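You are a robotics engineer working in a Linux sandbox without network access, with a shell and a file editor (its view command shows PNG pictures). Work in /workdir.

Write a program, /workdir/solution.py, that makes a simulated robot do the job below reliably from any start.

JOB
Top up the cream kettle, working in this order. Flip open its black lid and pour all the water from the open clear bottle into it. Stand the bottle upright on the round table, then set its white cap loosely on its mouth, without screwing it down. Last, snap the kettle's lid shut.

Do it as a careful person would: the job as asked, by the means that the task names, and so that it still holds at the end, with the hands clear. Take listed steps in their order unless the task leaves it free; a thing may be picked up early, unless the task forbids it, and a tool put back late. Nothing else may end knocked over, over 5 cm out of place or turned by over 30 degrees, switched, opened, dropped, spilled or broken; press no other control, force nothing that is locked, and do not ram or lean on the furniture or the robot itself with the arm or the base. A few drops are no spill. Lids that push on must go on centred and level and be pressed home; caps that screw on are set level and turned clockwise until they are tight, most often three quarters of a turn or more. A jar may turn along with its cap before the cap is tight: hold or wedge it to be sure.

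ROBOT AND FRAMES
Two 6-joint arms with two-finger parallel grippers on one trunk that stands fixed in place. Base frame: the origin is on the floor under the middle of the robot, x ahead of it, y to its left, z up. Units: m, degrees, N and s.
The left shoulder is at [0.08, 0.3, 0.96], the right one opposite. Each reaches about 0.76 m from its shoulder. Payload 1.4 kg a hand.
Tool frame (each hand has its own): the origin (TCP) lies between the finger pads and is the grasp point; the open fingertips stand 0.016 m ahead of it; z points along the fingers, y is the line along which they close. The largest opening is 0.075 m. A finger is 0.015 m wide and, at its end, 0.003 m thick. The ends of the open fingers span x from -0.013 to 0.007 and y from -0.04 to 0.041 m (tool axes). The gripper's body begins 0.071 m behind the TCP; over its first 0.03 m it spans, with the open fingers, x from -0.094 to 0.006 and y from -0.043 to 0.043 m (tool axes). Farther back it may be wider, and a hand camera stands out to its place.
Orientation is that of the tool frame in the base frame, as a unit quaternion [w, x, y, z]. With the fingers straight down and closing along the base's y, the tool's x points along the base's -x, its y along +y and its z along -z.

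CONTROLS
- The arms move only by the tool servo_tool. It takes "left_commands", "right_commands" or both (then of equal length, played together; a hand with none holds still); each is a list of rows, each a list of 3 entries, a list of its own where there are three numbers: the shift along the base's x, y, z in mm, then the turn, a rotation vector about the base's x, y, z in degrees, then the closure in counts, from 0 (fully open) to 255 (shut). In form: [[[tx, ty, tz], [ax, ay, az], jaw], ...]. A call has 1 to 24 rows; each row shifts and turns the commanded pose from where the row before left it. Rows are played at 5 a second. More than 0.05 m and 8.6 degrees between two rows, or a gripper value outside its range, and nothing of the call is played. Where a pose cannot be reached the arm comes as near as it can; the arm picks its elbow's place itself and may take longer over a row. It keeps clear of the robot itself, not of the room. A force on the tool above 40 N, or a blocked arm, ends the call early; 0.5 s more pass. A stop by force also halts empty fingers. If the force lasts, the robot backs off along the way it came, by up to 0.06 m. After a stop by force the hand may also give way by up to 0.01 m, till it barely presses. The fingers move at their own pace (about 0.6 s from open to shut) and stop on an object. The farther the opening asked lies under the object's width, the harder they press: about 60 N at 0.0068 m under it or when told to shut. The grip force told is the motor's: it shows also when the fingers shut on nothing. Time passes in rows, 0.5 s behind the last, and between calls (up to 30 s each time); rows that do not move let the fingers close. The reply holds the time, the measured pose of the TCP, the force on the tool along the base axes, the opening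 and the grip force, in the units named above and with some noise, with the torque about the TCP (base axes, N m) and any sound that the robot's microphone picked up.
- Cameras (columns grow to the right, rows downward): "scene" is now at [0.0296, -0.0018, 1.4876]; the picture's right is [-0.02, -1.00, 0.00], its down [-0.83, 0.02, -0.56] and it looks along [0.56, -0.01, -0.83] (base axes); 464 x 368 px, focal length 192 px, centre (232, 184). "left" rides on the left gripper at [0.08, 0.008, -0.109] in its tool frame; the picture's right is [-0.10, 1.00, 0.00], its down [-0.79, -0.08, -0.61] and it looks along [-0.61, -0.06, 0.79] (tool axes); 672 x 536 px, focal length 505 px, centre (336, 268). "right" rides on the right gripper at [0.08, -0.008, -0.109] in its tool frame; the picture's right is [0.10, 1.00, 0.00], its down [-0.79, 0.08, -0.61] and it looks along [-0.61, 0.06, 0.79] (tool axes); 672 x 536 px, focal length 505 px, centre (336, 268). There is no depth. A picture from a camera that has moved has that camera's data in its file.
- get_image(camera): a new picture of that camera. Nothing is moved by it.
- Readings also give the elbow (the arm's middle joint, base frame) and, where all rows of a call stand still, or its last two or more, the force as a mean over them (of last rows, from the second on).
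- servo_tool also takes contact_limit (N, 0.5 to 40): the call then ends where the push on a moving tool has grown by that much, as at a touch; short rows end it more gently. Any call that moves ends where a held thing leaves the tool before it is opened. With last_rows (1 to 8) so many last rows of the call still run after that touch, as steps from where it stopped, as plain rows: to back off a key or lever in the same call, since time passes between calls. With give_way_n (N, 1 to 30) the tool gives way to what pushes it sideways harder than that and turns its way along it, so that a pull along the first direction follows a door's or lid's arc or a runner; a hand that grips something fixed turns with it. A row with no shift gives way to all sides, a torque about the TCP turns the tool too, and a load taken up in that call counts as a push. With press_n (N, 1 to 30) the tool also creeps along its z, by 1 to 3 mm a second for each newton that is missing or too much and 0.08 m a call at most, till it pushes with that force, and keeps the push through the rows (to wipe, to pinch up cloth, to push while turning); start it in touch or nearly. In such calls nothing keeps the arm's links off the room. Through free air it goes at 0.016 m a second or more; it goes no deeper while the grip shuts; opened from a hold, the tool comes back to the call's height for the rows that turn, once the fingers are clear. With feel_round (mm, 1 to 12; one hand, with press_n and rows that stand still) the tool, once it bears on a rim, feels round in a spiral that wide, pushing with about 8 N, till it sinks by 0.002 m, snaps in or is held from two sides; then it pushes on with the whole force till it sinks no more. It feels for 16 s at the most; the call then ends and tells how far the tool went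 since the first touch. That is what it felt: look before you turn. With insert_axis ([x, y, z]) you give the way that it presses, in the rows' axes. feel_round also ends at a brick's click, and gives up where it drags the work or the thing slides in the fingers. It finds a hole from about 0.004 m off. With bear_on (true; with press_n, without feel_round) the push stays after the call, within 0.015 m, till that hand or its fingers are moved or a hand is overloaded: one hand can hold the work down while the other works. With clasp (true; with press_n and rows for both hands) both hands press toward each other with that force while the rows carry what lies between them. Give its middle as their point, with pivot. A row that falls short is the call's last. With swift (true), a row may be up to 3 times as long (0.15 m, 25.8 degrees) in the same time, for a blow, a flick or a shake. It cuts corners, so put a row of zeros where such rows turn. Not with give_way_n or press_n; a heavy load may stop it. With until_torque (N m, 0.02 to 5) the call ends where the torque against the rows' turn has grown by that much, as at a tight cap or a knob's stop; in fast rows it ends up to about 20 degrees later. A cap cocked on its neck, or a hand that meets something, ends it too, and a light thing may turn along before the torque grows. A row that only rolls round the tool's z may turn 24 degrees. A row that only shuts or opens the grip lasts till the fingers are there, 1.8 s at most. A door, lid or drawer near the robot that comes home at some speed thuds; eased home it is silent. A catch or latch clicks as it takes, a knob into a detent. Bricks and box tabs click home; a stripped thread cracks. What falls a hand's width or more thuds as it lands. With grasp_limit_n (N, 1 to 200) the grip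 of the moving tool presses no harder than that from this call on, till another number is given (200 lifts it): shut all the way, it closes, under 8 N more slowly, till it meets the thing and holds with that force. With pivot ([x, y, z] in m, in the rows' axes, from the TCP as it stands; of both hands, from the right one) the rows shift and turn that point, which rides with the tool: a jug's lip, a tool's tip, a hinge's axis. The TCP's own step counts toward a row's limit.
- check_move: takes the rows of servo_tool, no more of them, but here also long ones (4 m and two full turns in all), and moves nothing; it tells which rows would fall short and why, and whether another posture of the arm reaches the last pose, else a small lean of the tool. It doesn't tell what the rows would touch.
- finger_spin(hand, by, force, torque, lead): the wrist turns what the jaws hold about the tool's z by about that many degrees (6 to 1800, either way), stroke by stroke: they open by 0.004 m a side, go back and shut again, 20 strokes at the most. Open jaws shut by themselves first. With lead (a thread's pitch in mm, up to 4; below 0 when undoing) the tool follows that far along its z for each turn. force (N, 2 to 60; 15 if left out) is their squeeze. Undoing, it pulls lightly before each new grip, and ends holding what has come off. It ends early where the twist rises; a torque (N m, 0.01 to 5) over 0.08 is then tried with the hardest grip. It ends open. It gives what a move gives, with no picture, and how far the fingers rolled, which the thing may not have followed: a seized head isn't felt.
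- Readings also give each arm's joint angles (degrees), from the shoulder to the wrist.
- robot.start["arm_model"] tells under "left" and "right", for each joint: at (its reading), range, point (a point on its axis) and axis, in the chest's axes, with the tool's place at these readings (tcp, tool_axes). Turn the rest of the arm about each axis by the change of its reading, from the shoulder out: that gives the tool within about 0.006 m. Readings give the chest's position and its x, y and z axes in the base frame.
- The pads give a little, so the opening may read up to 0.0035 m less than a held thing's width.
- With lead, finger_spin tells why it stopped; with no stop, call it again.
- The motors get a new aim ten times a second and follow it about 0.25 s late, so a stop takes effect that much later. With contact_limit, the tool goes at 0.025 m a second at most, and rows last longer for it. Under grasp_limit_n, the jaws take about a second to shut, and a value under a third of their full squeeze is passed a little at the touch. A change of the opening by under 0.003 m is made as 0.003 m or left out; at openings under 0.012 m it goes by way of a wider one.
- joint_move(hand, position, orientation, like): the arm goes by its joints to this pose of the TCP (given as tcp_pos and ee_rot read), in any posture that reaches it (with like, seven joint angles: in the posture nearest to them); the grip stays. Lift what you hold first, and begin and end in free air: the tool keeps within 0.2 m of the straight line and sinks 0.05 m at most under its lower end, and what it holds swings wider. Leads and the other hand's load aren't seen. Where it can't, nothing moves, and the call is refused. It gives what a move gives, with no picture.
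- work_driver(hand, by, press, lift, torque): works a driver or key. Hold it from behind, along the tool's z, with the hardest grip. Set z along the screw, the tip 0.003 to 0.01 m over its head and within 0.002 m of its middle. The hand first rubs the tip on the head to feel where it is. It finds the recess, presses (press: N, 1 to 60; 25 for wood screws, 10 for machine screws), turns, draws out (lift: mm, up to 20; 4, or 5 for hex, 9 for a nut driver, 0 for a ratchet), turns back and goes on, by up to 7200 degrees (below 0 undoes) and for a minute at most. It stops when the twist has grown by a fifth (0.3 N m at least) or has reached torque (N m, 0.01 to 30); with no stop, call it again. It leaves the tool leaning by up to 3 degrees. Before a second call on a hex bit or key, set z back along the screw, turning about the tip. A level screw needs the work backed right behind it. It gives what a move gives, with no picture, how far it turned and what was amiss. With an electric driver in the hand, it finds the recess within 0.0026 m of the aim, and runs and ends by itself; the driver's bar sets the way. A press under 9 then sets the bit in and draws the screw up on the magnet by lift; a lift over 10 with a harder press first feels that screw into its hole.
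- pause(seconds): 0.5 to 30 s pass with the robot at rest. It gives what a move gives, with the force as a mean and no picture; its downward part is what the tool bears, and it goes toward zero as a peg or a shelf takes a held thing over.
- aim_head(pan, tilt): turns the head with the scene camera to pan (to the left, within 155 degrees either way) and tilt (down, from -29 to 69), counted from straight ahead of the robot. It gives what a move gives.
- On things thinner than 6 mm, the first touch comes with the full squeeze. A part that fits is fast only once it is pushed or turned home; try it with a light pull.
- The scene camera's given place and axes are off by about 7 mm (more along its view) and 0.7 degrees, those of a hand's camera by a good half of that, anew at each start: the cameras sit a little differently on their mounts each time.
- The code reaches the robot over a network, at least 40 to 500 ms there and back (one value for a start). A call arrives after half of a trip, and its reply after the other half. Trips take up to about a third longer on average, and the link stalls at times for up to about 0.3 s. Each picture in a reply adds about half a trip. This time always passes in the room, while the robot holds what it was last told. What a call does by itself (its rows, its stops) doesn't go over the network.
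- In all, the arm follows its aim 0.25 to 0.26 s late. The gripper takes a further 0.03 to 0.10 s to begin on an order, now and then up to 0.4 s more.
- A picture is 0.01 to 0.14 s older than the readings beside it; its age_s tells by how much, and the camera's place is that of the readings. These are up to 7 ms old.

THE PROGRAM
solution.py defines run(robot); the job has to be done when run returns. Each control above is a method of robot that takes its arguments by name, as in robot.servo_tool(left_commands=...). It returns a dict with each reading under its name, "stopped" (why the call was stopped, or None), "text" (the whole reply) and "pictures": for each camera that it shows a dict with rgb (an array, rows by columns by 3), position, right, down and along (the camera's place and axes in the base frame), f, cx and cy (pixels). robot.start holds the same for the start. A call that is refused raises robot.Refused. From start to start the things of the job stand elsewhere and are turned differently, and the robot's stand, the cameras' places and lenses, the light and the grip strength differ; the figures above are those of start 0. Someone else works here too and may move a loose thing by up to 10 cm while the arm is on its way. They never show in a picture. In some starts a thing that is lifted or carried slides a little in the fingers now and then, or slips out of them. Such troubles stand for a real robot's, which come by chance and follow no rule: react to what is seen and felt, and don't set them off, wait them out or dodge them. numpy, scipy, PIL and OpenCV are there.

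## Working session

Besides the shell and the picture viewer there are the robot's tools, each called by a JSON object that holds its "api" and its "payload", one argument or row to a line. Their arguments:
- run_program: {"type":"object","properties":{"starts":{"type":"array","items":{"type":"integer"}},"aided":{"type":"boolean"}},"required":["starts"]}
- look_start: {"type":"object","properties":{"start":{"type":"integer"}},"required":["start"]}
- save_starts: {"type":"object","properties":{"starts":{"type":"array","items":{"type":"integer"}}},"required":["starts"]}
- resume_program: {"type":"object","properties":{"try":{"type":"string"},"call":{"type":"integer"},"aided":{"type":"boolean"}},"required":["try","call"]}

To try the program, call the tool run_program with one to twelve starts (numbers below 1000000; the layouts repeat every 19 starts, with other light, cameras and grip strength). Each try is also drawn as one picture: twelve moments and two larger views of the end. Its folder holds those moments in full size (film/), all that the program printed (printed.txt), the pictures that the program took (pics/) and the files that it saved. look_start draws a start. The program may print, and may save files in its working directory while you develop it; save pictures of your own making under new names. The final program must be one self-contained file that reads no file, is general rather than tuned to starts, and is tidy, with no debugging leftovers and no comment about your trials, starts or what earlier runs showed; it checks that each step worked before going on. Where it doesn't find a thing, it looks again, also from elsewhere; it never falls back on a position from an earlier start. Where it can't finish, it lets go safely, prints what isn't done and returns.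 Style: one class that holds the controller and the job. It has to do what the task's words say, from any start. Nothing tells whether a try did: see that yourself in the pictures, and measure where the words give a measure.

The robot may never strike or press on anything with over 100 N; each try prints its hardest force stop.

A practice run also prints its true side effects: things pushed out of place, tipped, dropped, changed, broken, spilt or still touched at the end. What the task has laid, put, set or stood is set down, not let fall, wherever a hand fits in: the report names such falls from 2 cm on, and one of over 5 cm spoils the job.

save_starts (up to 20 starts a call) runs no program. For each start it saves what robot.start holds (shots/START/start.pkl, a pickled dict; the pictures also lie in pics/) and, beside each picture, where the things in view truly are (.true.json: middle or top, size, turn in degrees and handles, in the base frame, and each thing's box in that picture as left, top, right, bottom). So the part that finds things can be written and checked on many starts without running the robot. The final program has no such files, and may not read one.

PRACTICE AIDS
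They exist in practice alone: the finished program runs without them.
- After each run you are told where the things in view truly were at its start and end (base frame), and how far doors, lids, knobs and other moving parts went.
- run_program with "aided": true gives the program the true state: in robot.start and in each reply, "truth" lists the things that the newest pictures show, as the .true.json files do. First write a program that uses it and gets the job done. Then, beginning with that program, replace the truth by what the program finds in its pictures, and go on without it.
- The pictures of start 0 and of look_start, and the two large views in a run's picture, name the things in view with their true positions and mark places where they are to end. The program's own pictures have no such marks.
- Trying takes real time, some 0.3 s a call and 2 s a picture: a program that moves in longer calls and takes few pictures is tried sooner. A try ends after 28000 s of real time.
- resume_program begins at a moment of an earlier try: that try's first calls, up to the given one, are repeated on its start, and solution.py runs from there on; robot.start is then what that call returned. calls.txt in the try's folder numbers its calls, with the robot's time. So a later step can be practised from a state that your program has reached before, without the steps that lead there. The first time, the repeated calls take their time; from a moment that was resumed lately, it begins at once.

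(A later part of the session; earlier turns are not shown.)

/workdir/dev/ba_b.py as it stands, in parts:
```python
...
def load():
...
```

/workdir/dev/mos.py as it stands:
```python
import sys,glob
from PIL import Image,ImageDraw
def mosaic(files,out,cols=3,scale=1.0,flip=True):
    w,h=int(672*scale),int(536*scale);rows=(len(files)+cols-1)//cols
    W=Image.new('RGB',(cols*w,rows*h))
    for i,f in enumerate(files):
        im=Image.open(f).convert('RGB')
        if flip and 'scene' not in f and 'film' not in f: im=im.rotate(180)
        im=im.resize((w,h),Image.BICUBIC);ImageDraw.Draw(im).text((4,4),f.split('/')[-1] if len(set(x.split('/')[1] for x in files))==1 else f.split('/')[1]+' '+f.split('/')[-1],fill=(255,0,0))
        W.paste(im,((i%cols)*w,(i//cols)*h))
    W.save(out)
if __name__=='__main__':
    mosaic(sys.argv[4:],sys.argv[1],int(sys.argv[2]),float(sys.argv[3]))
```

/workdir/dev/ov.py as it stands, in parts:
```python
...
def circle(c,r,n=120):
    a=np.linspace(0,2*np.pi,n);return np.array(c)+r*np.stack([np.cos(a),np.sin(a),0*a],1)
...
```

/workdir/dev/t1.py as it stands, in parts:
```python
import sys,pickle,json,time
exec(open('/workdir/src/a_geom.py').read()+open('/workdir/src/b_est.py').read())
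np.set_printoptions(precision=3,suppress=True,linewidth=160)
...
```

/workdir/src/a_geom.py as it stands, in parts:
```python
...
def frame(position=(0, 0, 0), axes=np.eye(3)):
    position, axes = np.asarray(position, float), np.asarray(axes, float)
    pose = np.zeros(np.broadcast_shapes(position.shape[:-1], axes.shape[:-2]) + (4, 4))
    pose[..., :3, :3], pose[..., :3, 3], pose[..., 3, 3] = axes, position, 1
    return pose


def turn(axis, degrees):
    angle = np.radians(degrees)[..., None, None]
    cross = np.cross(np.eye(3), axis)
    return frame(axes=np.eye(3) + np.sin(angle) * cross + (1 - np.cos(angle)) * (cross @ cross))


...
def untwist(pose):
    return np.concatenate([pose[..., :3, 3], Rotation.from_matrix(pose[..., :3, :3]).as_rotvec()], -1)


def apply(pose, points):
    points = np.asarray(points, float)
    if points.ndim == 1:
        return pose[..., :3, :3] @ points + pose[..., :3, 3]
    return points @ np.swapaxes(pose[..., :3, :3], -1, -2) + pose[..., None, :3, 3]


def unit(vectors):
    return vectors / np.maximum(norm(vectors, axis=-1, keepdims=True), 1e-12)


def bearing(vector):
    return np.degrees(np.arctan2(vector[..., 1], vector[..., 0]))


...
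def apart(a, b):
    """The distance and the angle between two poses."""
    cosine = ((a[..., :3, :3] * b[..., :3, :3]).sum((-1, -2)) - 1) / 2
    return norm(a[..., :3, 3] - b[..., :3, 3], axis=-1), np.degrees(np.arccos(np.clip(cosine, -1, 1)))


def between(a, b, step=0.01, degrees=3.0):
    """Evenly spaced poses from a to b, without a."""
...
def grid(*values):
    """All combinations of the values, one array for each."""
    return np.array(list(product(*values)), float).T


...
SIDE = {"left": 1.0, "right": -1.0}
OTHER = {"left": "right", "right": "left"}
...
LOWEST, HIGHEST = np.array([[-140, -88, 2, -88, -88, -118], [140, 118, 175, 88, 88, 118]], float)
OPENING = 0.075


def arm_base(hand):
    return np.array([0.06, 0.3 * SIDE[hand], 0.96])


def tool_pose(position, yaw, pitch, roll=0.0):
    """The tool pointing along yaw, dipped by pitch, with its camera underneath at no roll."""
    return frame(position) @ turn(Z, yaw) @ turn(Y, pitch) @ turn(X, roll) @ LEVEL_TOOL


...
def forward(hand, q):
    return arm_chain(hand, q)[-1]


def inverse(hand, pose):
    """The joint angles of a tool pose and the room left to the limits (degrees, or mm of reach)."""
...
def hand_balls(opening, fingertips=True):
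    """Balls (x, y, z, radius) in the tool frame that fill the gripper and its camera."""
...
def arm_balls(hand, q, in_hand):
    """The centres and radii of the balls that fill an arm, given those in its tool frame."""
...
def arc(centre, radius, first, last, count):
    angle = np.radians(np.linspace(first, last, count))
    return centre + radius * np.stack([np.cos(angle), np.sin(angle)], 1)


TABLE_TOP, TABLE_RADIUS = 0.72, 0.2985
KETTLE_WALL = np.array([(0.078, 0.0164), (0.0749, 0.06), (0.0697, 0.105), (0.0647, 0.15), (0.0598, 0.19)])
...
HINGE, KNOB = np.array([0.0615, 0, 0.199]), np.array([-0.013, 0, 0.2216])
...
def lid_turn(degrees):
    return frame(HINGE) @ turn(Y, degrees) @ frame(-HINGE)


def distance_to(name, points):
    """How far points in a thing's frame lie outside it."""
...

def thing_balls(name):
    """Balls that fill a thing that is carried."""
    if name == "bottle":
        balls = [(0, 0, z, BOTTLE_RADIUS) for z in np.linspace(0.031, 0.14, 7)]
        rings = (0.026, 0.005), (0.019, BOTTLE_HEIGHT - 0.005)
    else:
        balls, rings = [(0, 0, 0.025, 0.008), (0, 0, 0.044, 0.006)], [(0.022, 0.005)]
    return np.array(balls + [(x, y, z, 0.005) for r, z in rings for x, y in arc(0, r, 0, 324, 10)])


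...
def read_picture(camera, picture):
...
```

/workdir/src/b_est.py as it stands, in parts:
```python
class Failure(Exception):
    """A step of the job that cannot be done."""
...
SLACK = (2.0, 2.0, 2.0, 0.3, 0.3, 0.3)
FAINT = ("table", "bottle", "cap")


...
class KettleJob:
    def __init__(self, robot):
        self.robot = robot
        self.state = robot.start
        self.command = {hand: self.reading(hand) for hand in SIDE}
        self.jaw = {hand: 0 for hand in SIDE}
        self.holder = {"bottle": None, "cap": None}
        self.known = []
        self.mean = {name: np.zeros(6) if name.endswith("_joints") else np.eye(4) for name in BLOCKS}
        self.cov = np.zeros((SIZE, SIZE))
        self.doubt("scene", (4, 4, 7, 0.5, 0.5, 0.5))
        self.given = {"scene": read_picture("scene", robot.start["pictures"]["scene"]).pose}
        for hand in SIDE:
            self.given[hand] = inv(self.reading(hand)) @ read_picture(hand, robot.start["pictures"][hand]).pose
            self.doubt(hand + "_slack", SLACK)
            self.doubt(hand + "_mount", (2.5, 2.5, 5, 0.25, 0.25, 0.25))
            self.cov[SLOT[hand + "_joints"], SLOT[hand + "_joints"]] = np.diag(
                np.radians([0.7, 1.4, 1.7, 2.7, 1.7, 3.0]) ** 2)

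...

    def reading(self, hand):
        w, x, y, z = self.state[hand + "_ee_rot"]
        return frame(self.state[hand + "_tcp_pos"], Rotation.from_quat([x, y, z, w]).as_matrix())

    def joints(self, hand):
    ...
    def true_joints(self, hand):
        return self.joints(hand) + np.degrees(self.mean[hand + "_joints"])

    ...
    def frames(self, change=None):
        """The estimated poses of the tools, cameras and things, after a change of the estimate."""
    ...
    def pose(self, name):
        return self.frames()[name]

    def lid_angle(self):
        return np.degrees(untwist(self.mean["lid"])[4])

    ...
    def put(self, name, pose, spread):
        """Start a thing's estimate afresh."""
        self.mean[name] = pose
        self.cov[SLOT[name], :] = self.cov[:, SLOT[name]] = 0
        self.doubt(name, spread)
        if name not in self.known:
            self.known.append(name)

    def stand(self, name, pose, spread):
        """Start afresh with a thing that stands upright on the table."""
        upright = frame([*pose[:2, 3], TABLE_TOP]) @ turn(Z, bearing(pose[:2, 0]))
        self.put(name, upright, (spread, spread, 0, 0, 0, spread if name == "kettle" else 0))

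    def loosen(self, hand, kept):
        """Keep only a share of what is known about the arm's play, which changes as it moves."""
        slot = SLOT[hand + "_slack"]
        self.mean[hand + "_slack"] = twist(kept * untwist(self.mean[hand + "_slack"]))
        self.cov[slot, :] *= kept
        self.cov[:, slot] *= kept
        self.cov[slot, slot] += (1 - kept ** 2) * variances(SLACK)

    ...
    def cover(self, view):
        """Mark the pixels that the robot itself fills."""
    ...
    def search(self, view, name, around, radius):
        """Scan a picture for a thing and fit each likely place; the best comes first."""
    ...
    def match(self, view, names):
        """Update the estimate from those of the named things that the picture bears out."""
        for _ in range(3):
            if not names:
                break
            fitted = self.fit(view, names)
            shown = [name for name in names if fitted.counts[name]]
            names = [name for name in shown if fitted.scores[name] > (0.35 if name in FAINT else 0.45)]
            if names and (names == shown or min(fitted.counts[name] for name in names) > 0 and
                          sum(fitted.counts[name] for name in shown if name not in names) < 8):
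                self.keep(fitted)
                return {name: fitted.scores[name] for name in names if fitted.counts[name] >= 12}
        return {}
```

```bash
cd /workdir && python3 - <<'EOF'
s=open('src/b_est.py').read()
s=s.replace('''        self.state = robot.start
        self.command = {hand: self.reading(hand) for hand in SIDE}
''','''        self.note(robot.start)
        self.command = dict(self.read)
''')
s=s.replace('''    def reading(self, hand):
        w, x, y, z = self.state[hand + "_ee_rot"]
        return frame(self.state[hand + "_tcp_pos"], Rotation.from_quat([x, y, z, w]).as_matrix())
''','''    def note(self, reply):
        self.state = reply
        self.read = {hand: frame(reply[hand + "_tcp_pos"],
                                 Rotation.from_quat(np.roll(reply[hand + "_ee_rot"], -1)).as_matrix()) for hand in SIDE}
''')
s=s.replace("self.reading(hand)","self.read[hand]")
s=s.replace('''            if names and (names == shown or min(fitted.counts[name] for name in names) > 0 and
                          sum(fitted.counts[name] for name in shown if name not in names) < 8):''','''            if names and sum(fitted.counts[name] for name in shown if name not in names) < 8:''')
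s+='''
    def picture(self, camera):
        view = read_picture(camera, self.robot.get_image(camera=camera)["pictures"][camera])
        if camera in SIDE:
            self.read[camera] = view.pose @ inv(self.given[camera])
        self.cover(view)
        return view

    def follow_up(self, view, name, radius):
        """Search round a standing thing's place, and take over a new place if it has been moved."""
        here = self.mean[name]
        for score, place in self.search(view, name, here[:3, 3], radius)[:1]:
            distance, angle = apart(here, place)
            if score > FOUND[name] and (distance > 0.012 or name == "kettle" and angle > 10):
                self.stand(name, place, 10)
                return True
        return False

    def look(self, camera, target=None, radius=0.13):
        """Take a picture and update the estimate; gives the scores of the things that it shows."""
        view = self.picture(camera)
        seen = self.match(view, [name for name in self.known if name != target])
        for name in self.known:
            if name == target or name in self.standing() and name not in seen and \\
                    len(self.marks(view, self.frames(), [name]).names) > 25:
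                if name in self.standing() and self.follow_up(view, name, radius) or name == target:
                    seen.update(self.match(view, [name]))
        return seen

    def standing(self):
        return [name for name in self.known if name in FOUND and name != "table" and not self.holder.get(name)]
'''
s=s.replace('FAINT = ("table", "bottle", "cap")','FAINT = ("table", "bottle", "cap")\nFOUND = {"table": 0.4, "kettle": 0.55, "bottle": 0.5, "cap": 0.42}')
open('src/b_est.py','w').write(s)
EOF
cat > src/c_move.py <<'EOF'

    # ------------------------------------------------------------ planning and moving

    def solve(self, hand, poses):
        """The true joint angles for true tool poses, and the room that they leave."""
        q, room = inverse(hand, poses @ inv(self.mean[hand + "_slack"]))
        read = q - np.degrees(self.mean[hand + "_joints"])
        return q, np.minimum(room, np.minimum(read - LOWEST, HIGHEST - read).min(-1))

    def held(self, hand):
        return next((name for name, holder in self.holder.items() if holder == hand), None)

    def balls(self, hand, opening=None, fingertips=True):
        """The balls that fill a hand and what it holds, in its tool frame."""
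        balls, name = hand_balls(self.state[hand + "_width"] if opening is None else opening, fingertips), self.held(hand)
        return np.vstack([balls, carried(name, self.mean[name])]) if name else balls

    def clearance(self, hand, q, balls, ignore=(), moved=None):
        """How near an arm comes to anything, for each of its postures."""
        poses, other = {**self.frames(), **(moved or {})}, OTHER[hand]
        centres, radii = arm_balls(hand, q, balls)
        x, y, z = np.moveaxis(centres, -1, 0)
        gaps = [poses["table"][0, 3] + WALL - x, np.maximum.reduce([x - STAND[0], np.abs(y) - STAND[1], z - STAND[2]])]
        gaps += [distance_to(name, apply(inv(poses[name]), centres)) for name in self.known + ["knob"] * ("lid" in self.known)
                 if name not in ignore and not self.holder.get(name)]
        gap = (np.minimum.reduce(gaps) - radii).min(-1)
        for centre, radius in zip(*arm_balls(other, self.true_joints(other), ROUGH_HAND)):
            gap = np.minimum(gap, (norm(centres - centre, axis=-1) - radii).min(-1) - radius - 0.01)
        return gap

    def play(self, hand, commands, **options):
        """Play poses, given as the arm reads them, as rows; False if the call was stopped."""
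        for first in range(0, len(commands), 24):
            poses = np.concatenate([[self.command[hand]], commands[first:first + 24]])
            turns = np.degrees(untwist(poses[1:] @ inv(poses[:-1]))[:, 3:])
            rows = [[shift.tolist(), spin.tolist(), self.jaw[hand]]
                    for shift, spin in zip(1000 * np.diff(poses[:, :3, 3], axis=0), turns)]
            before = self.read[hand]
            self.note(self.robot.servo_tool(**{hand + "_commands": rows}, **options))
            distance, angle = apart(before, self.read[hand])
            self.loosen(hand, np.exp(-distance / 0.15 - angle / 40))
            self.command[hand] = self.read[hand] if self.state["stopped"] else poses[-1]
            if self.state["stopped"]:
                return False
        return True

    def posture(self, hand):
        """The true joint angles that the arm has been told to take."""
        return inverse(hand, self.command[hand])[0] + np.degrees(self.mean[hand + "_joints"])

    def follow(self, hand, path, step=0.035, degrees=7.0, **options):
        """Move through true joint angles, starting and ending gently."""
        path = np.vstack([self.posture(hand), path]) - np.degrees(self.mean[hand + "_joints"])
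        poses = forward(hand, path)
        distance, angle = apart(poses[:-1], poses[1:])
        effort = np.r_[0, np.cumsum(np.maximum(distance / step, angle / degrees) + 1e-6)]
        count = int(effort[-1] + 3)
        speeds = np.minimum(np.minimum(np.arange(count), np.arange(count)[::-1]) / 3 + 1 / 3, 1)
        marks = effort[-1] * np.cumsum(speeds) / speeds.sum()
        return self.play(hand, forward(hand, np.array([np.interp(marks, effort, joint) for joint in path.T]).T), **options)

    def line(self, hand, goal, step=0.015, degrees=4.0, **options):
        """Move the tool straight to a true pose."""
        start = forward(hand, self.posture(hand)) @ self.mean[hand + "_slack"]
        path, room = self.solve(hand, between(start, goal))
        if room.min() < min(0, room[0] - 1):
            raise Failure("a straight move is out of reach")
        return self.follow(hand, path, step, degrees, **options)

    def settle(self, hand, goal, within=0.002, tries=3):
        """Make up for the sag and friction of the joints until the tool is at a true pose."""
        for _ in range(tries):
            here = self.pose(hand)
            distance, angle = apart(here, goal)
            if distance < within and angle < 1:
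                break
            self.command[hand] = self.read[hand]
            self.play(hand, between(self.read[hand], self.read[hand] @ inv(here) @ goal, 0.005, 2)[[*range(-1, 0), -1]]
                      if distance < 0.005 and angle < 2 else between(self.read[hand], self.read[hand] @ inv(here) @ goal, 0.005, 2))

    def grip(self, hand, opening, force=200):
        self.jaw[hand] = int(round(255 * (1 - opening / OPENING)))
        self.play(hand, [self.command[hand]] * 2, grasp_limit_n=force)
        return self.state[hand + "_width"]

    def stretch(self, hand, a, b, upright):
        """Postures from a to b, and the room that they leave."""
        if upright:
            return self.solve(hand, between(*forward(hand, [a, b]) @ self.mean[hand + "_slack"], 0.015, 5))
        count = int(np.abs(b - a).max() / 2.5) + 2
        return a + (b - a) * np.linspace(0, 1, count)[1:, None], np.full(count - 1, 99.0)

    def route(self, hand, goal):
        """A clear path to the joint angles; what the hand holds stays upright."""
        start, balls, upright = self.posture(hand), self.balls(hand), self.held(hand) is not None
        gaps = self.clearance(hand, np.array([start, goal]), balls)
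        ends, random = forward(hand, [start, goal]), np.random.default_rng(0)

        def clear(a, b, wanted):
            path, room = self.stretch(hand, a, b, upright)
            if room.min() < 1:
                return None
            distance, angle = apart(forward(hand, path)[:, None], ends)
            needed = np.minimum((gaps - 0.004 + 0.15 * distance + 0.0003 * angle).min(-1), wanted)
            return path if (self.clearance(hand, path, balls) > needed).all() else None

        for wanted in (0.04, 0.025, 0.015):
            path = clear(start, goal, wanted)
            if path is not None:
                return path
            share, size = random.uniform(size=(2, 1500))
            vias = between(*ends, 0.005, 2)
            vias = vias[(share * len(vias)).astype(int)]
            shifts = (random.normal(size=(1500, 3)) * 0.12 + [-0.03, 0, 0.1]) * size[:, None]
            if not upright:
                vias = vias @ turn(Y, random.normal(size=1500) * 30 * size)
            vias = frame(vias[:, :3, 3] + shifts, (turn(Z, random.normal(size=1500) * 30 * size) @ vias)[:, :3, :3])
            vias, room = self.solve(hand, vias)
            vias = vias[room > 5][:400]
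            vias = vias[self.clearance(hand, vias, balls) > wanted]
            vias = vias[np.argsort(norm(vias - start, axis=1) + norm(goal - vias, axis=1))]
            firsts, lasts = [], []
            for via in vias[np.unique(np.geomspace(1, len(vias), 40).astype(int)) - 1] if len(vias) else []:
                first, last = clear(start, via, wanted), clear(via, goal, wanted)
                if first is not None and last is not None:
                    return np.vstack([first, last])
                firsts += [first] * (first is not None)
                lasts += [(via, last)] * (last is not None)
            for first, (via, last) in product(firsts[:6], lasts[:6]):
                middle = clear(first[-1], via, wanted)
                if middle is not None:
                    return np.vstack([first, middle, last])
        raise Failure(f"the {hand} hand has no clear way")

    def travel(self, hand, goal):
        path = self.route(hand, self.solve(hand, goal)[0])
        if not self.follow(hand, path, *((0.022, 5) if self.held(hand) else (0.04, 7.5))):
            raise Failure(f"the {hand} hand was stopped on its way")

    def park(self, hand):
        self.travel(hand, forward(hand, [15 * SIDE[hand], -5, 85, 70, 0, 0]))

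    def viewpoints(self, hand, point, distance, name=None):
        """Clear tool poses from which the hand's camera sees a point, the handiest first."""
        yaw, pitch, away, row = grid(range(-60, 61, 12), range(35, 90, 8), (1, 1.25, 1.6), (130, 190))
        tools = tool_pose(np.zeros(3), bearing(point - arm_base(hand)) + yaw, pitch)
        cameras = tools @ self.given[hand] @ self.mean[hand + "_mount"]
        sight = unit(cameras[:, :3, 2] + cameras[:, :3, 1] * (row[:, None] - 268) / 505)
        eyes = point - sight * distance * away[:, None]
        tools[:, :3, 3] = eyes - cameras[:, :3, 3]
        q, room = self.solve(hand, tools)
        cost = (np.abs(q - self.posture(hand)).max(1) / 200 + np.abs(pitch - 67) / 60 + 2 * (away - 1)
                + np.maximum(0.23 - eyes[:, 0], 0) * 30)
        usable = np.flatnonzero(room > 8)
        usable = usable[self.clearance(hand, q[usable], self.balls(hand)) > 0.04]
        rays = point - sight[usable, None] * distance * np.linspace(0.1, 1, 15)[:, None]
        for other in self.standing():
            if other != name:
                cost[usable] += 2 * (distance_to(other, apply(inv(self.pose(other)), rays)) < 0.03).any(1)
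        return tools[usable[np.argsort(cost[usable])]]
EOF
python3 - <<'EOF'
s=open('/workdir/src/a_geom.py').read()
s=s.replace('''def thing_balls(name):
    """Balls that fill a thing that is carried."""''','''def carried(name, pose):
    """Balls that fill a thing that is carried at this pose."""''')
s=s.replace('''    return np.array(balls + [(x, y, z, 0.005) for r, z in rings for x, y in arc(0, r, 0, 324, 10)])''','''    balls = np.array(balls + [(x, y, z, 0.005) for r, z in rings for x, y in arc(0, r, 0, 324, 10)])
    return np.c_[apply(pose, balls[:, :3]), balls[:, 3]]''')
s=s.replace('''OPENING = 0.075
''','''OPENING = 0.075
STAND = (0.155, 0.45, 0.895)
ROUGH_HAND = np.array([(-0.005, 0, -0.02, 0.055), (-0.044, 0, -0.075, 0.08), (-0.044, 0, -0.14, 0.04), (0.07, 0, -0.12, 0.045)])
''')
s=s.replace("TABLE_TOP, TABLE_RADIUS = 0.72, 0.2985","TABLE_TOP, TABLE_RADIUS, WALL = 0.72, 0.2985, 0.31")
open('/workdir/src/a_geom.py','w').write(s)
s=open('/workdir/src/c_move.py').read()
a=s.index("            self.command[hand] = self.read[hand]\n            self.play(hand, between(");b=s.index("    def grip(")
s=s[:a]+'''            self.command[hand] = self.read[hand]
            steps = between(self.read[hand], self.read[hand] @ inv(here) @ goal, 0.005, 2)
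            self.play(hand, np.concatenate([steps, steps[-1:]]))

'''+s[b:]
open('/workdir/src/c_move.py','w').write(s)
EOF
cat > dev/hooks.py <<'EOF'


# ======== dev hooks
import pickle, time, os
np.set_printoptions(precision=3, suppress=True, linewidth=160)
def truth_of(tr):
    T={t['name']:t for t in tr};o={}
    if 'second bistro table top' in T: o['table']=frame(T['second bistro table top']['top'])
    if 'kettle lid' in T and 'kettle' in T:
        l=T['kettle lid'];o['kettle']=frame(l['pivot'][:2]+[.72])@turn(Z,T['kettle']['yaw'])@frame(-HINGE*X)
    for k,n in (('bottle','berry squeeze bottle'),('cap','berry squeeze bottle cap')):
        if n in T:o[k]=frame(T[n]['centre'][:2]+[T[n]['foot_top_z'][0]])
    return o
class Spy:
    def __init__(s,robot): s.robot=robot;s.start=robot.start;s.Refused=robot.Refused;s.n=0;s.truth={};s.pic=None;s.take(robot.start);s.log=open('trace.txt','w')
    def take(s,r):
        for t in r.get('truth') or []: s.truth[t['name']]=t
    def __getattr__(s,k):
        def f(**kw):
            r=getattr(s.robot,k)(**kw);s.n+=1;s.take(r)
            if k=='get_image': s.pic=r['pictures'][kw['camera']];s.say(f"#{s.n} pic {kw['camera']}")
            else:
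                h='left' if 'left_commands' in kw or kw.get('hand')=='left' else 'right';rows=kw.get(h+'_commands',[])
                extra=[l for l in r['text'].split('\n') if not any(w in l for w in ('_tcp_pos','_ee_rot','_ft_','_width','_grip_force','_joint','_elbow','chest','head pan','clock','joints allow','truth'))]
                s.say(f"#{s.n} t{r['clock']:.1f} {k} {h} n{len(rows)} p{np.array(r[h+'_tcp_pos'])} F{np.array(r[h+'_ft_force'])} T{np.array(r[h+'_ft_torque'])} w{r[h+'_width']} g{r[h+'_grip_force']} {r['stopped'] or ''} {[k for k in r if k not in s.start]} {' / '.join(extra)[:300]}")
            return r
        return f
    def say(s,*a): print(*a,file=s.log,flush=True)
class Dev(KettleJob):
    def __init__(s,robot):
        super().__init__(robot if isinstance(robot,Spy) else Spy(robot));s.snaps=[]
    def say(s,*a): s.robot.say(*a)
    def dump(s): return pickle.loads(pickle.dumps({k:v for k,v in s.__dict__.items() if k not in('robot','snaps')}))
    def mark(s,tag):
        d=s.dump();d['n']=s.robot.n;pickle.dump(d,open(f'state_{tag}.pkl','wb'));s.say('==',tag,'after call',s.robot.n)
    def restore(s,path):
        d=pickle.load(open(path,'rb'));s.robot.n=d.pop('n');s.__dict__.update(d)
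    def picture(s,camera):
        v=super().picture(camera);s.view=None;s.snap=None
        pickle.dump((s.dump(),camera,s.robot.pic,list(s.robot.truth.values())),open(f'snap_{s.robot.n:03d}.pkl','wb'))
        s.robot.view=v;return v
    def draw(s):
        v=s.robot.view;m=s.marks(v,s.frames(),s.known);k=2 if v.camera=='scene' else 1
        im=cv2.resize(np.array(s.robot.pic['rgb'],np.uint8),None,fx=k,fy=k,interpolation=cv2.INTER_CUBIC)
        for u,d in zip(m.pixels,m.dark): cv2.circle(im,tuple(int(round((x+.5)*k-.5)) for x in u),1,(255,0,0) if d else (0,0,255),-1)
        cv2.imwrite(f'ov_{s.robot.n:03d}_{v.camera}.jpg',im[...,::-1])
    def look(s,camera,*a,**k):
        b=s.frames();r=super().look(camera,*a,**k);P=s.frames();tr=truth_of(s.robot.truth.values())
        s.say('   look',camera,a,' '.join(f'{n}:{x:.2f}' for n,x in r.items()),'| jump',*[f'{n} {apart(b[n],P[n])[0]*1000:.1f}/{apart(b[n],P[n])[1]:.1f}' for n in [camera]*(camera in SIDE)+s.known if apart(b[n],P[n])[0]>.001],'| err',*[f'{n}{((P[n][:3,3]-tr[n][:3,3])*1000).round()}' for n in s.known if n in tr and n!='table'],f'lid {s.lid_angle():.1f}',s.robot.truth.get('kettle lid',{}).get('now',''))
        s.draw();return r
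    def off(s,hand,goal,tag=''):
        s.say('   off',tag,untwist(inv(goal)@s.pose(hand))*[1000,1000,1000,57.3,57.3,57.3],'base',(s.pose(hand)[:3,3]-goal[:3,3])*1000)
EOF
cat > dev/build.py <<'EOF'
import sys,glob
src=''.join(open(f).read() for f in sorted(glob.glob('/workdir/src/[a-d]_*.py')))
if len(sys.argv)>1: src+=open('/workdir/dev/hooks.py').read()+open(sys.argv[1]).read()
else: src+='\n\ndef run(robot):\n    KettleJob(robot).run()\n'
open('/workdir/solution.py','w').write(src);compile(src,'solution.py','exec')
EOF
cat > src/d_job.py <<'EOF'

    # ------------------------------------------------------------ finding the things

    def survey(self):
        for hand in SIDE:
            view = read_picture(hand, self.robot.start["pictures"][hand])
            self.match(view, [hand])
        for hand in SIDE:
            self.line(hand, tool_pose(self.pose(hand)[:3, 3] + [-0.03, 0.04 * SIDE[hand], 0.1], 0, 80), 0.04, 7)
            self.follow(hand, self.stretch(hand, self.posture(hand), np.array([15 * SIDE[hand], -5, 85, 70, 0, 0]), False)[0])
        view = self.picture("scene")
        for name in ("table", "kettle", "bottle", "cap"):
            results = self.search(view, name, (0.6, 0) if name == "table" else self.mean["table"][:3, 3], 0.3)
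            self.stand(name, results[0][1], 15)
            if name == "kettle":
                self.put("lid", np.eye(4), [0] * 6)
        self.match(view, self.known)
EOF
cat > dev/x1.py <<'EOF'

def run(robot):
    j=Dev(robot);j.survey()
    tr=truth_of(robot.start['truth'])
    for n in ('bottle','cap'):
        if norm(j.mean[n][:3,3]-tr[n][:3,3])>.03: j.stand(n,tr[n],10)
    for h,n in (('right','bottle'),('left','kettle')):
        for p,d in ((apply(j.pose('kettle'),(0,0,.11)),.36),(apply(j.pose(n),(0,0,.15 if n=='kettle' else .09)),.27)):
            g=j.viewpoints(h,p,d,n)[0];j.travel(h,g);j.off(h,g);j.look(h)
        if h=='right': j.park(h)
    h='left';K=j.pose('kettle');yaw=bearing(K[:2,0])
    G=inv(K)@tool_pose(apply(K,KNOB),yaw,62)@frame((0.001,0,-0.009))
    j.travel(h,j.pose('kettle')@G@frame((0,0,-.06)));j.look(h,'kettle')
    g=j.pose('kettle')@G@frame((0,0,-.025));j.line(h,g);j.off(h,g);j.settle(h,g);j.off(h,g);j.look(h,'kettle')
    g=j.pose('kettle')@G;j.line(h,g,.008);j.off(h,g);j.settle(h,g,.001);j.off(h,g);j.look(h,'kettle');j.off(h,j.pose('kettle')@G)
    j.mark('knob')
    j.grip(h,0,15);j.look(h);K=j.pose('kettle');g=j.pose(h)
    for a in (2,4,6,10,15,20,30):
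        t=frame(apply(K@lid_turn(a),KNOB)-apply(K,KNOB))@g
        j.line(h,t,.005);j.off(h,t,a);j.picture(h);j.say(j.robot.truth['kettle lid']['now'])
    j.grip(h,.05);j.picture(h);j.say(j.robot.truth['kettle lid']['now'])
    robot.pause(seconds=2);j.picture(h);j.say(j.robot.truth['kettle lid']['now'])
EOF
python3 dev/build.py dev/x1.py
```

```text
(no output)
```

{"api": "run_program", "payload": {
  "starts": [0],
  "aided": true
}}

```text
start 0: the program ran to its end; ended at 54 s after 44 calls; force stops 0; side effects: none; picture: runs/006_start0/film.png
truly, at the start (base frame, m): kettle lid middle [0.533, 0.156, 0.919], turned to -0.0 degrees (shut 0.0, open 82.0); berry squeeze bottle middle [0.57, -0.023, 0.807], turned -56.0 degrees; kettle middle [0.56, 0.148, 0.818], turned -14.0 degrees; second bistro table top top [0.58, -0.05, 0.72], turned 0.0 degrees; berry squeeze bottle cap middle [0.42, -0.086, 0.745], turned 0.0 degrees; kettle switch middle [0.56, 0.049, 0.742], turned to -0.0 degrees (shut 0.0, open 14.0)
truly, at the end (base frame, m): kettle lid middle [0.533, 0.156, 0.919], turned to -0.0 degrees (shut 0.0, open 82.0); berry squeeze bottle middle [0.57, -0.023, 0.807], turned -56.0 degrees; kettle middle [0.56, 0.148, 0.818], turned -14.0 degrees; second bistro table top top [0.58, -0.05, 0.72], turned 0.0 degrees; berry squeeze bottle cap middle [0.42, -0.086, 0.745], turned 0.0 degrees; kettle switch middle [0.56, 0.049, 0.742], turned to 0.0 degrees (shut 0.0, open 14.0)
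truly, parts that move: kettle lid turns from 0 (shut) to 82 (open) degrees: -0 at the start, -0 to 19.5 on the way, -0 at the end; kettle switch turns from 0 (shut) to 14 (open) degrees: -0 at the start, -0 to -0 on the way, 0 at the end
```

```bash
cd /workdir && cat runs/006_start0/trace.txt | cut -c1-260; ls runs/006_start0; python3 dev/mos.py pics/m.png 4 0.7 runs/006_start0/ov_*jpg runs/006_start0/pics/04[0-4]*png
```

```text
#1 t2.1 servo_tool left n5 p[0.368 0.338 0.982] F[4.  0.6 0.5] T[ 0.02  0.04 -0.04] w0.075 g0.0  ["left joints allow a turn about the tool's z of"] 
#2 t3.8 servo_tool left n6 p[0.359 0.379 1.09 ] F[ 0.1 -0.5 -2. ] T[ 0.01 -0.01 -0.04] w0.075 g0.0  ["left joints allow a turn about the tool's z of"] 
#3 t5.4 servo_tool right n5 p[ 0.368 -0.344  0.977] F[ 1.8  1.4 -1.7] T[-0.04 -0.03 -0.06] w0.075 g0.0  ["right joints allow a turn about the tool's z of"] 
#4 t7.2 servo_tool right n6 p[ 0.36 -0.38  1.09] F[ 0.   1.5 -2.3] T[-0.05 -0.05  0.08] w0.075 g0.0  ["right joints allow a turn about the tool's z of"] 
#5 pic scene
#6 t12.7 servo_tool right n14 p[0.442 0.01  0.98 ] F[-8.4 -7.  -4.3] T[ 0.01 -0.02  0.02] w0.075 g0.0  ["right joints allow a turn about the tool's z of"] 
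   off  [ 0.327  0.178 -4.119  0.557 -0.105  0.466] base [-1.225 -1.477  3.664]
#7 pic right
   look right () table:0.84 kettle:0.77 lid:0.73 bottle:0.55 | jump right 4.1/1.4 table 7.8/0.0 kettle 7.5/0.5 lid 7.5/0.5 bottle 7.7/0.0 | err kettle[ 3. -3.  0.] bottle[-0. -4.  0.] cap[0. 0. 0.] lid 0.0 -0.0
#8 t14.8 servo_tool right n5 p[ 0.51  -0.068  0.933] F[ 0.2 -0.3  0.9] T[-0.07  0.05  0.02] w0.075 g0.0  ["right joints allow a turn about the tool's z of"] 
   off  [-5.541  2.059 -5.79   0.099 -0.468 -0.618] base [0.849 3.402 7.495]
#9 pic right
   look right () table:0.84 kettle:0.81 bottle:0.82 | jump right 2.7/0.7 | err kettle[ 2. -4.  0.] bottle[ 0. -4.  0.] cap[-0. -0.  0.] lid 0.0 -0.0
#10 t18.3 servo_tool right n13 p[ 0.365 -0.38   1.098] F[ 1.4  0.2 -0.4] T[ 0.04 -0.06  0.07] w0.075 g0.1  ["right joints allow a turn about the tool's z of"] 
#11 t20.5 servo_tool left n8 p[0.396 0.24  0.985] F[-4.9  0.8 -1.8] T[-0.01 -0.05  0.08] w0.075 g0.1  ["left joints allow a turn about the tool's z of"] 
   off  [-0.289  2.737 -2.853 -0.565 -0.14  -0.514] base [0.602 2.802 2.739]
#12 pic left
   look left () table:0.83 kettle:0.67 lid:0.88 bottle:0.85 cap:0.47 | jump left 2.7/8.0 table 2.2/0.0 kettle 2.1/0.4 lid 2.1/0.4 bottle 1.8/0.0 cap 2.0/0.0 | err kettle[ 1. -2.  0.] bottle[-0. -2.  0.] cap[-2. -1.  0.] lid 0.0 -0.0
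#13 t22.4 servo_tool left n4 p[0.443 0.183 0.968] F[-6.2  2.4 -2.6] T[ 0.    0.07 -0.06] w0.075 g0.2  ["left joints allow a turn about the tool's z of"] 
   off  [ 4.807  0.655 -2.727  0.379  0.241  0.312] base [-5.045  2.263  0.632]
#14 pic left
   look left () table:0.81 kettle:0.60 lid:0.96 bottle:0.81 | jump left 1.5/0.3 | err kettle[ 1. -2.  0.] bottle[ 0. -3.  0.] cap[-2. -1.  0.] lid 0.0 -0.0
#15 t24.4 servo_tool left n4 p[0.487 0.165 1.007] F[ 5.2 -1.6  3.3] T[ 0.02  0.08 -0.07] w0.075 g0.1  ["left joints allow a turn about the tool's z of"] 
#16 pic left
   look left ('kettle',) table:0.82 lid:0.95 bottle:0.69 kettle:0.61 | jump left 1.4/0.3 | err kettle[ 1. -2.  0.] bottle[ 0. -3.  0.] cap[-1. -2.  0.] lid 0.0 -0.0
#17 t26.9 servo_tool left n5 p[0.502 0.161 0.981] F[0.3 0.  1.9] T[-0.02  0.06  0.01] w0.075 g0.0  ["left joints allow a turn about the tool's z of"] 
   off  [-2.263 -0.431 -7.064  0.132 -0.761 -0.171] base [-1.384 -0.088  7.299]
#18 t28.1 servo_tool left n3 p[0.503 0.162 0.97 ] F[-1.4  1.3 -0.1] T[-0.02  0.01 -0.03] w0.075 g0.1  ["left joints allow a turn about the tool's z of"] 
#19 t29.1 servo_tool left n2 p[0.504 0.162 0.97 ] F[-1.8  1.2 -1.2] T[0.   0.02 0.04] w0.075 g0.1  ["left joints allow a turn about the tool's z of"] 
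#20 t30.1 servo_tool left n2 p[0.503 0.161 0.971] F[-3.2  1.3 -1.9] T[-0.02 -0.01  0.01] w0.075 g0.1  ["left joints allow a turn about the tool's z of"] 
   off  [ 1.198 -0.52   2.286  0.305  0.283  0.24 ] base [-0.115 -0.508 -2.581]
#21 pic left
   look left ('kettle',) table:0.73 lid:0.87 bottle:0.71 kettle:0.63 | jump left 1.4/0.1 | err kettle[ 1. -2.  0.] bottle[-0. -2.  0.] cap[-1. -2.  0.] lid 0.0 -0.0
#22 t32.7 servo_tool left n6 p[0.515 0.158 0.957] F[ 0.  -1.2  2.5] T[0.03 0.06 0.03] w0.075 g0.0  ["left joints allow a turn about the tool's z of"] 
   off  [-3.28  -0.935 -5.121  0.176 -0.626  0.074] base [ 0.243 -1.028  6.062]
#23 t33.9 servo_tool left n3 p[0.515 0.159 0.95 ] F[-0.2 -1.   1.6] T[-0.01  0.05  0.04] w0.075 g0.1  ["left joints allow a turn about the tool's z of"] 
   off  [ 0.384 -0.437  0.627  0.209 -0.179  0.161] base [-0.152 -0.412 -0.734]
#24 pic left
   look left ('kettle',) table:0.70 lid:0.87 bottle:0.76 kettle:0.60 | jump left 2.3/0.1 | err kettle[ 1. -3.  0.] bottle[-0. -2.  0.] cap[-1. -2.  0.] lid 0.0 -0.0
   off  [ 1.232 -2.286  0.345  0.334 -0.072  0.194] base [-1.464 -1.985 -0.883]
== knob after call 24
#25 t39.1 servo_tool left n2 p[0.515 0.16  0.948] F[-1.6  0.   1. ] T[0.08 0.04 0.01] w0.0231 g13.0  ['left_mean force', 'right_mean force', "left joints allow a turn about the tool's z of"] left_mean force: [-2.21, 0.42, 0.61] / right_mean force: [2.66, -0.37
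#26 pic left
   look left () table:0.72 kettle:0.60 lid:0.90 bottle:0.77 | jump left 1.1/0.1 | err kettle[ 1. -3.  0.] bottle[-0. -2.  0.] cap[-1. -2.  0.] lid 0.0 -0.0
#27 t40.6 servo_tool left n3 p[0.516 0.161 0.948] F[-1.9  1.  -0.3] T[ 0.06 -0.01  0.01] w0.0231 g13.4  ["left joints allow a turn about the tool's z of"] 
   off 2 [ 1.283  0.462  1.837 -0.085 -0.004  0.039] base [-0.146  0.515 -2.224]
#28 pic left
-0.0
#29 t42.0 servo_tool left n3 p[0.516 0.161 0.948] F[-5.9  0.4 -1.6] T[ 0.07 -0.09  0.03] w0.0231 g12.9  ["left joints allow a turn about the tool's z of"] 
   off 4 [ 3.255  0.633  3.647 -0.062  0.099  0.036] base [-0.966  0.904 -4.748]
#30 pic left
0.0
#31 t43.3 servo_tool left n3 p[0.516 0.161 0.949] F[-6.7  1.3 -2.1] T[-0.08 -0.05 -0.01] w0.0231 g13.3  ["left joints allow a turn about the tool's z of"] 
   off 6 [ 4.73   0.499  4.834 -0.059  0.566  0.013] base [-1.721  0.961 -6.489]
#32 pic left
0.6
#33 t44.9 servo_tool left n4 p[0.517 0.16  0.95 ] F[-6.5  2.4 -3.2] T[-0.06 -0.04 -0.03] w0.0231 g12.6  ["left joints allow a turn about the tool's z of"] 
   off 10 [ 7.835  0.335  7.271 -0.027  1.273 -0.037] base [ -3.309   1.202 -10.098]
#34 pic left
1.5
#35 t46.5 servo_tool left n4 p[0.518 0.16  0.956] F[-5.2  1.3 -2.6] T[-0.06 -0.06 -0.02] w0.0231 g12.7  ["left joints allow a turn about the tool's z of"] 
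   off 15 [ 9.196  0.681  6.783 -0.119  1.502 -0.014] base [ -4.607   1.897 -10.306]
#36 pic left
5.8
#37 t48.1 servo_tool left n4 p[0.521 0.16  0.961] F[-11.7   3.   -5.1] T[ 0.   -0.06  0.01] w0.0231 g12.9  ["left joints allow a turn about the tool's z of"] 
   off 20 [10.803  0.862  6.749 -0.197  1.982 -0.015] base [ -5.95    2.432 -11.031]
#38 pic left
10.4
#39 t49.9 servo_tool left n5 p[0.527 0.158 0.972] F[-7.4  2.9 -4.1] T[-0.06  0.07  0.  ] w0.0231 g12.8  ["left joints allow a turn about the tool's z of"] 
   off 30 [12.34   1.284  4.495 -0.201  2.322 -0.042] base [-8.182  3.448 -9.762]
#40 pic left
19.5
#41 t51.6 servo_tool left n2 p[0.531 0.158 0.974] F[-6.8  0.9 -3.2] T[0.04 0.1  0.  ] w0.0502 g0.1  ['left_mean force', 'right_mean force', "left joints allow a turn about the tool's z of", 'heard'] left_mean force: [-7.82, 1.97, -3.09] / right_mean force: [2.
#42 pic left
-0.0
#43 pic left
-0.0
calls.txt
film
film.png
ov_007_right.jpg
ov_009_right.jpg
ov_012_left.jpg
ov_014_left.jpg
ov_016_left.jpg
ov_021_left.jpg
ov_024_left.jpg
ov_026_left.jpg
pics
printed.txt
snap_005.pkl
snap_007.pkl
snap_009.pkl
snap_012.pkl
snap_014.pkl
snap_016.pkl
snap_021.pkl
snap_024.pkl
snap_026.pkl
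snap_028.pkl
snap_030.pkl
snap_032.pkl
snap_034.pkl
snap_036.pkl
snap_038.pkl
snap_040.pkl
snap_042.pkl
snap_043.pkl
solution.py
state_knob.pkl
trace.txt
```

View /workdir/pics/m.png

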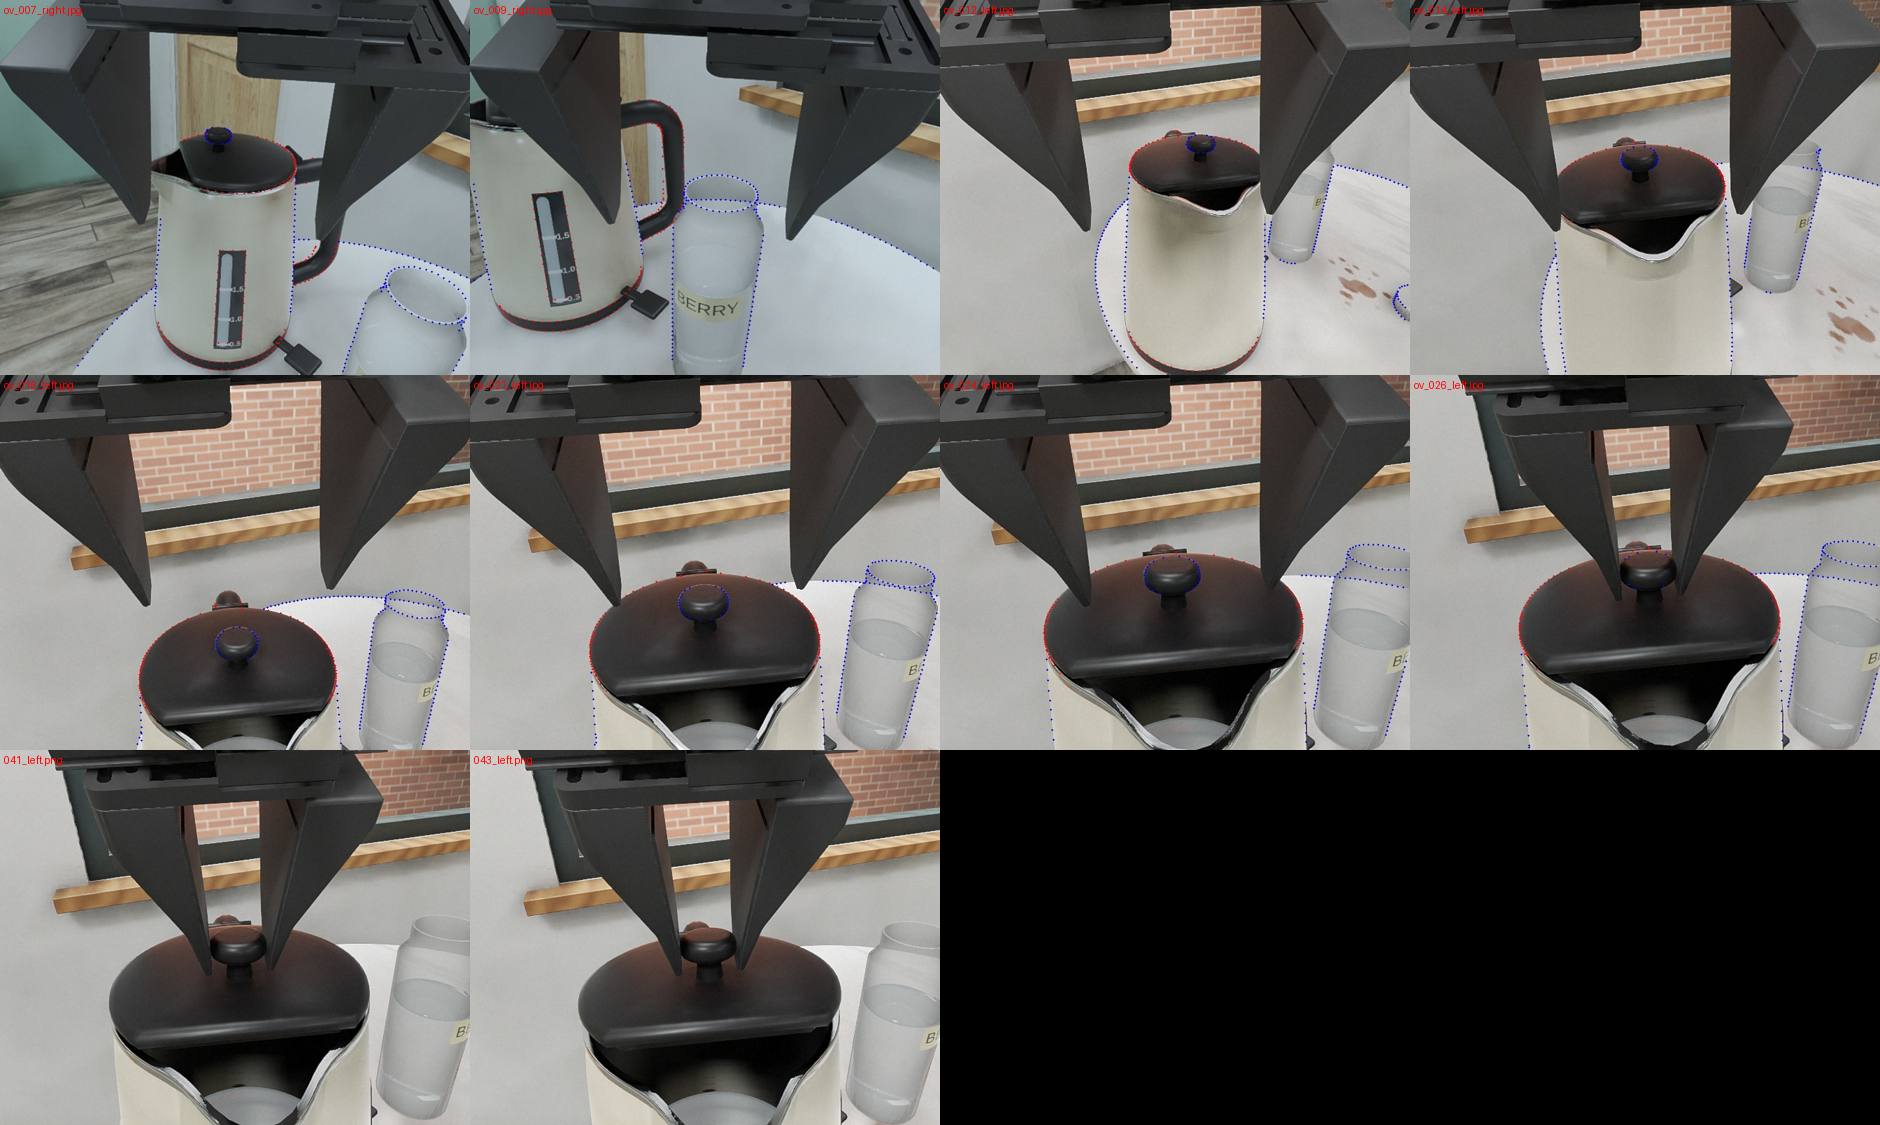

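```bash
cd /workdir && grep -o "heard.*" runs/006_start0/trace.txt | cut -c1-600; sed -i "s/'truth'))\]/'truth','mean force'))]/; s/{\[k for k in r if k not in s.start\]} /{r.get('heard','')} /" dev/hooks.py && cat > dev/x2.py <<'EOF'

def run(robot):
    j=Dev(robot);j.restore('/workdir/runs/006_start0/state_knob.pkl');h='left'
    K=j.pose('kettle');g=j.pose(h)
    def now(tag): j.picture(h);j.say(tag,j.robot.truth['kettle lid']['now'],j.robot.truth['kettle']['centre'])
    for top in (45,55,65,75,85):
        j.grip(h,0,15)
        arc_=np.array([frame(apply(K@lid_turn(a),KNOB)-apply(K,KNOB))@g for a in np.arange(2,top+1,2)])
        j.follow(h,j.solve(h,arc_)[0],.008);j.off(h,arc_[-1],top);now('held')
        j.grip(h,.075);now('free')
        if j.robot.truth['kettle lid']['now']>5: break
        j.line(h,g@frame((0,0,-.02)));j.line(h,g);j.settle(h,g,.0015)
    robot.pause(seconds=2);now('later')
    j.line(h,j.pose(h)@frame((0,0,-.07)));now('back')
    j.put('lid',turn(Y,j.robot.truth['kettle lid']['now']),[0,0,0,0,3,0]);j.look(h)
    j.park(h);j.look(h);j.look('scene');j.mark('open')
EOF
python3 dev/build.py dev/x2.py
```

```text
heard'] left_mean force: [-7.82, 1.97, -3.09] / right_mean force: [2.12, -0.29, 1.58] / heard: click
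```

{"api": "resume_program", "payload": {
  "try": "006_start0",
  "call": 24,
  "aided": true
}}

```text
start 0: the program crashed; ended at 34 s after 0 calls; force stops 0; side effects: none; picture: runs/007_start0/film.png
truly, at the start (base frame, m): kettle lid middle [0.533, 0.156, 0.919], turned to -0.0 degrees (shut 0.0, open 82.0); berry squeeze bottle middle [0.57, -0.023, 0.807], turned -56.0 degrees; kettle middle [0.56, 0.148, 0.818], turned -14.0 degrees; second bistro table top top [0.58, -0.05, 0.72], turned 0.0 degrees; berry squeeze bottle cap middle [0.42, -0.086, 0.745], turned 0.0 degrees; kettle switch middle [0.56, 0.049, 0.742], turned to -0.0 degrees (shut 0.0, open 14.0)
truly, at the end (base frame, m): kettle lid middle [0.533, 0.156, 0.919], turned to -0.0 degrees (shut 0.0, open 82.0); berry squeeze bottle middle [0.57, -0.023, 0.807], turned -56.0 degrees; kettle middle [0.56, 0.148, 0.818], turned -14.0 degrees; second bistro table top top [0.58, -0.05, 0.72], turned 0.0 degrees; berry squeeze bottle cap middle [0.42, -0.086, 0.745], turned 0.0 degrees; kettle switch middle [0.56, 0.049, 0.742], turned to -0.0 degrees (shut 0.0, open 14.0)
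truly, parts that move: kettle lid turns from 0 (shut) to 82 (open) degrees: -0 at the start, -0 to -0 on the way, -0 at the end; kettle switch turns from 0 (shut) to 14 (open) degrees: -0 at the start, -0 to -0 on the way, -0 at the end
Traceback (most recent call last):
  File "solution.py", line 955, in run
    j=Dev(robot);j.restore('/workdir/runs/006_start0/state_knob.pkl');h='left'
  File "solution.py", line 931, in __init__
    super().__init__(robot if isinstance(robot,Spy) else Spy(robot));s.snaps=[]
    ~~~~~~~~~~~~~~~~^^^^^^^^^^^^^^^^^^^^^^^^^^^^^^^^^^^^^^^^^^^^^^^^
  File "solution.py", line 417, in __init__
    self.given = {"scene": read_picture("scene", robot.start["pictures"]["scene"]).pose}
                                                 ~~~~~~~~~~~~~~~~~~~~~~~^^^^^^^^^
KeyError: 'scene'
```

```bash
cd /workdir && python3 - <<'EOF'
s=open('dev/hooks.py').read()
s=s.replace('''    def __init__(s,robot):
        super().__init__(robot if isinstance(robot,Spy) else Spy(robot));s.snaps=[]''','''    def __init__(s,robot,resume=None):
        if resume: s.robot=Spy(robot);s.restore('/workdir/runs/'+resume+'.pkl')
        else: super().__init__(Spy(robot))''')
s=s.replace("s.__dict__.update(d)","s.robot.truth.update(d.pop('truth',{}));s.__dict__.update(d)").replace("d['n']=s.robot.n;","d['n']=s.robot.n;d['truth']=s.robot.truth;")
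open('dev/hooks.py','w').write(s)
EOF
sed -i "s#j=Dev(robot);j.restore('/workdir/runs/006_start0/state_knob.pkl')#j=Dev(robot,'006_start0/state_knob')#" dev/x2.py; python3 dev/build.py dev/x2.py; wc solution.py
```

```text
  969  6091 53415 solution.py
```

{"api": "resume_program", "payload": {
  "try": "006_start0",
  "call": 24,
  "aided": true
}}

```text
start 0: the program ran to its end; ended at 121 s after 56 calls; force stops 0; side effects: none; picture: runs/008_start0/film.png
truly, at the start (base frame, m): kettle lid middle [0.533, 0.156, 0.919], turned to -0.0 degrees (shut 0.0, open 82.0); berry squeeze bottle middle [0.57, -0.023, 0.807], turned -56.0 degrees; kettle middle [0.56, 0.148, 0.818], turned -14.0 degrees; second bistro table top top [0.58, -0.05, 0.72], turned 0.0 degrees; berry squeeze bottle cap middle [0.42, -0.086, 0.745], turned 0.0 degrees; kettle switch middle [0.56, 0.049, 0.742], turned to -0.0 degrees (shut 0.0, open 14.0)
truly, at the end (base frame, m): kettle lid middle [0.532, 0.155, 0.919], turned to -0.0 degrees (shut 0.0, open 82.0); berry squeeze bottle middle [0.57, -0.023, 0.807], turned -56.0 degrees; kettle middle [0.559, 0.149, 0.818], turned -13.0 degrees; second bistro table top top [0.58, -0.05, 0.72], turned 0.0 degrees; berry squeeze bottle cap middle [0.42, -0.086, 0.745], turned 0.0 degrees
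truly, parts that move: kettle lid turns from 0 (shut) to 82 (open) degrees: -0 at the start, -0 to 63.3 on the way, -0 at the end; kettle switch turns from 0 (shut) to 14 (open) degrees: -0 at the start, -0 to -0 on the way, 0 at the end
```

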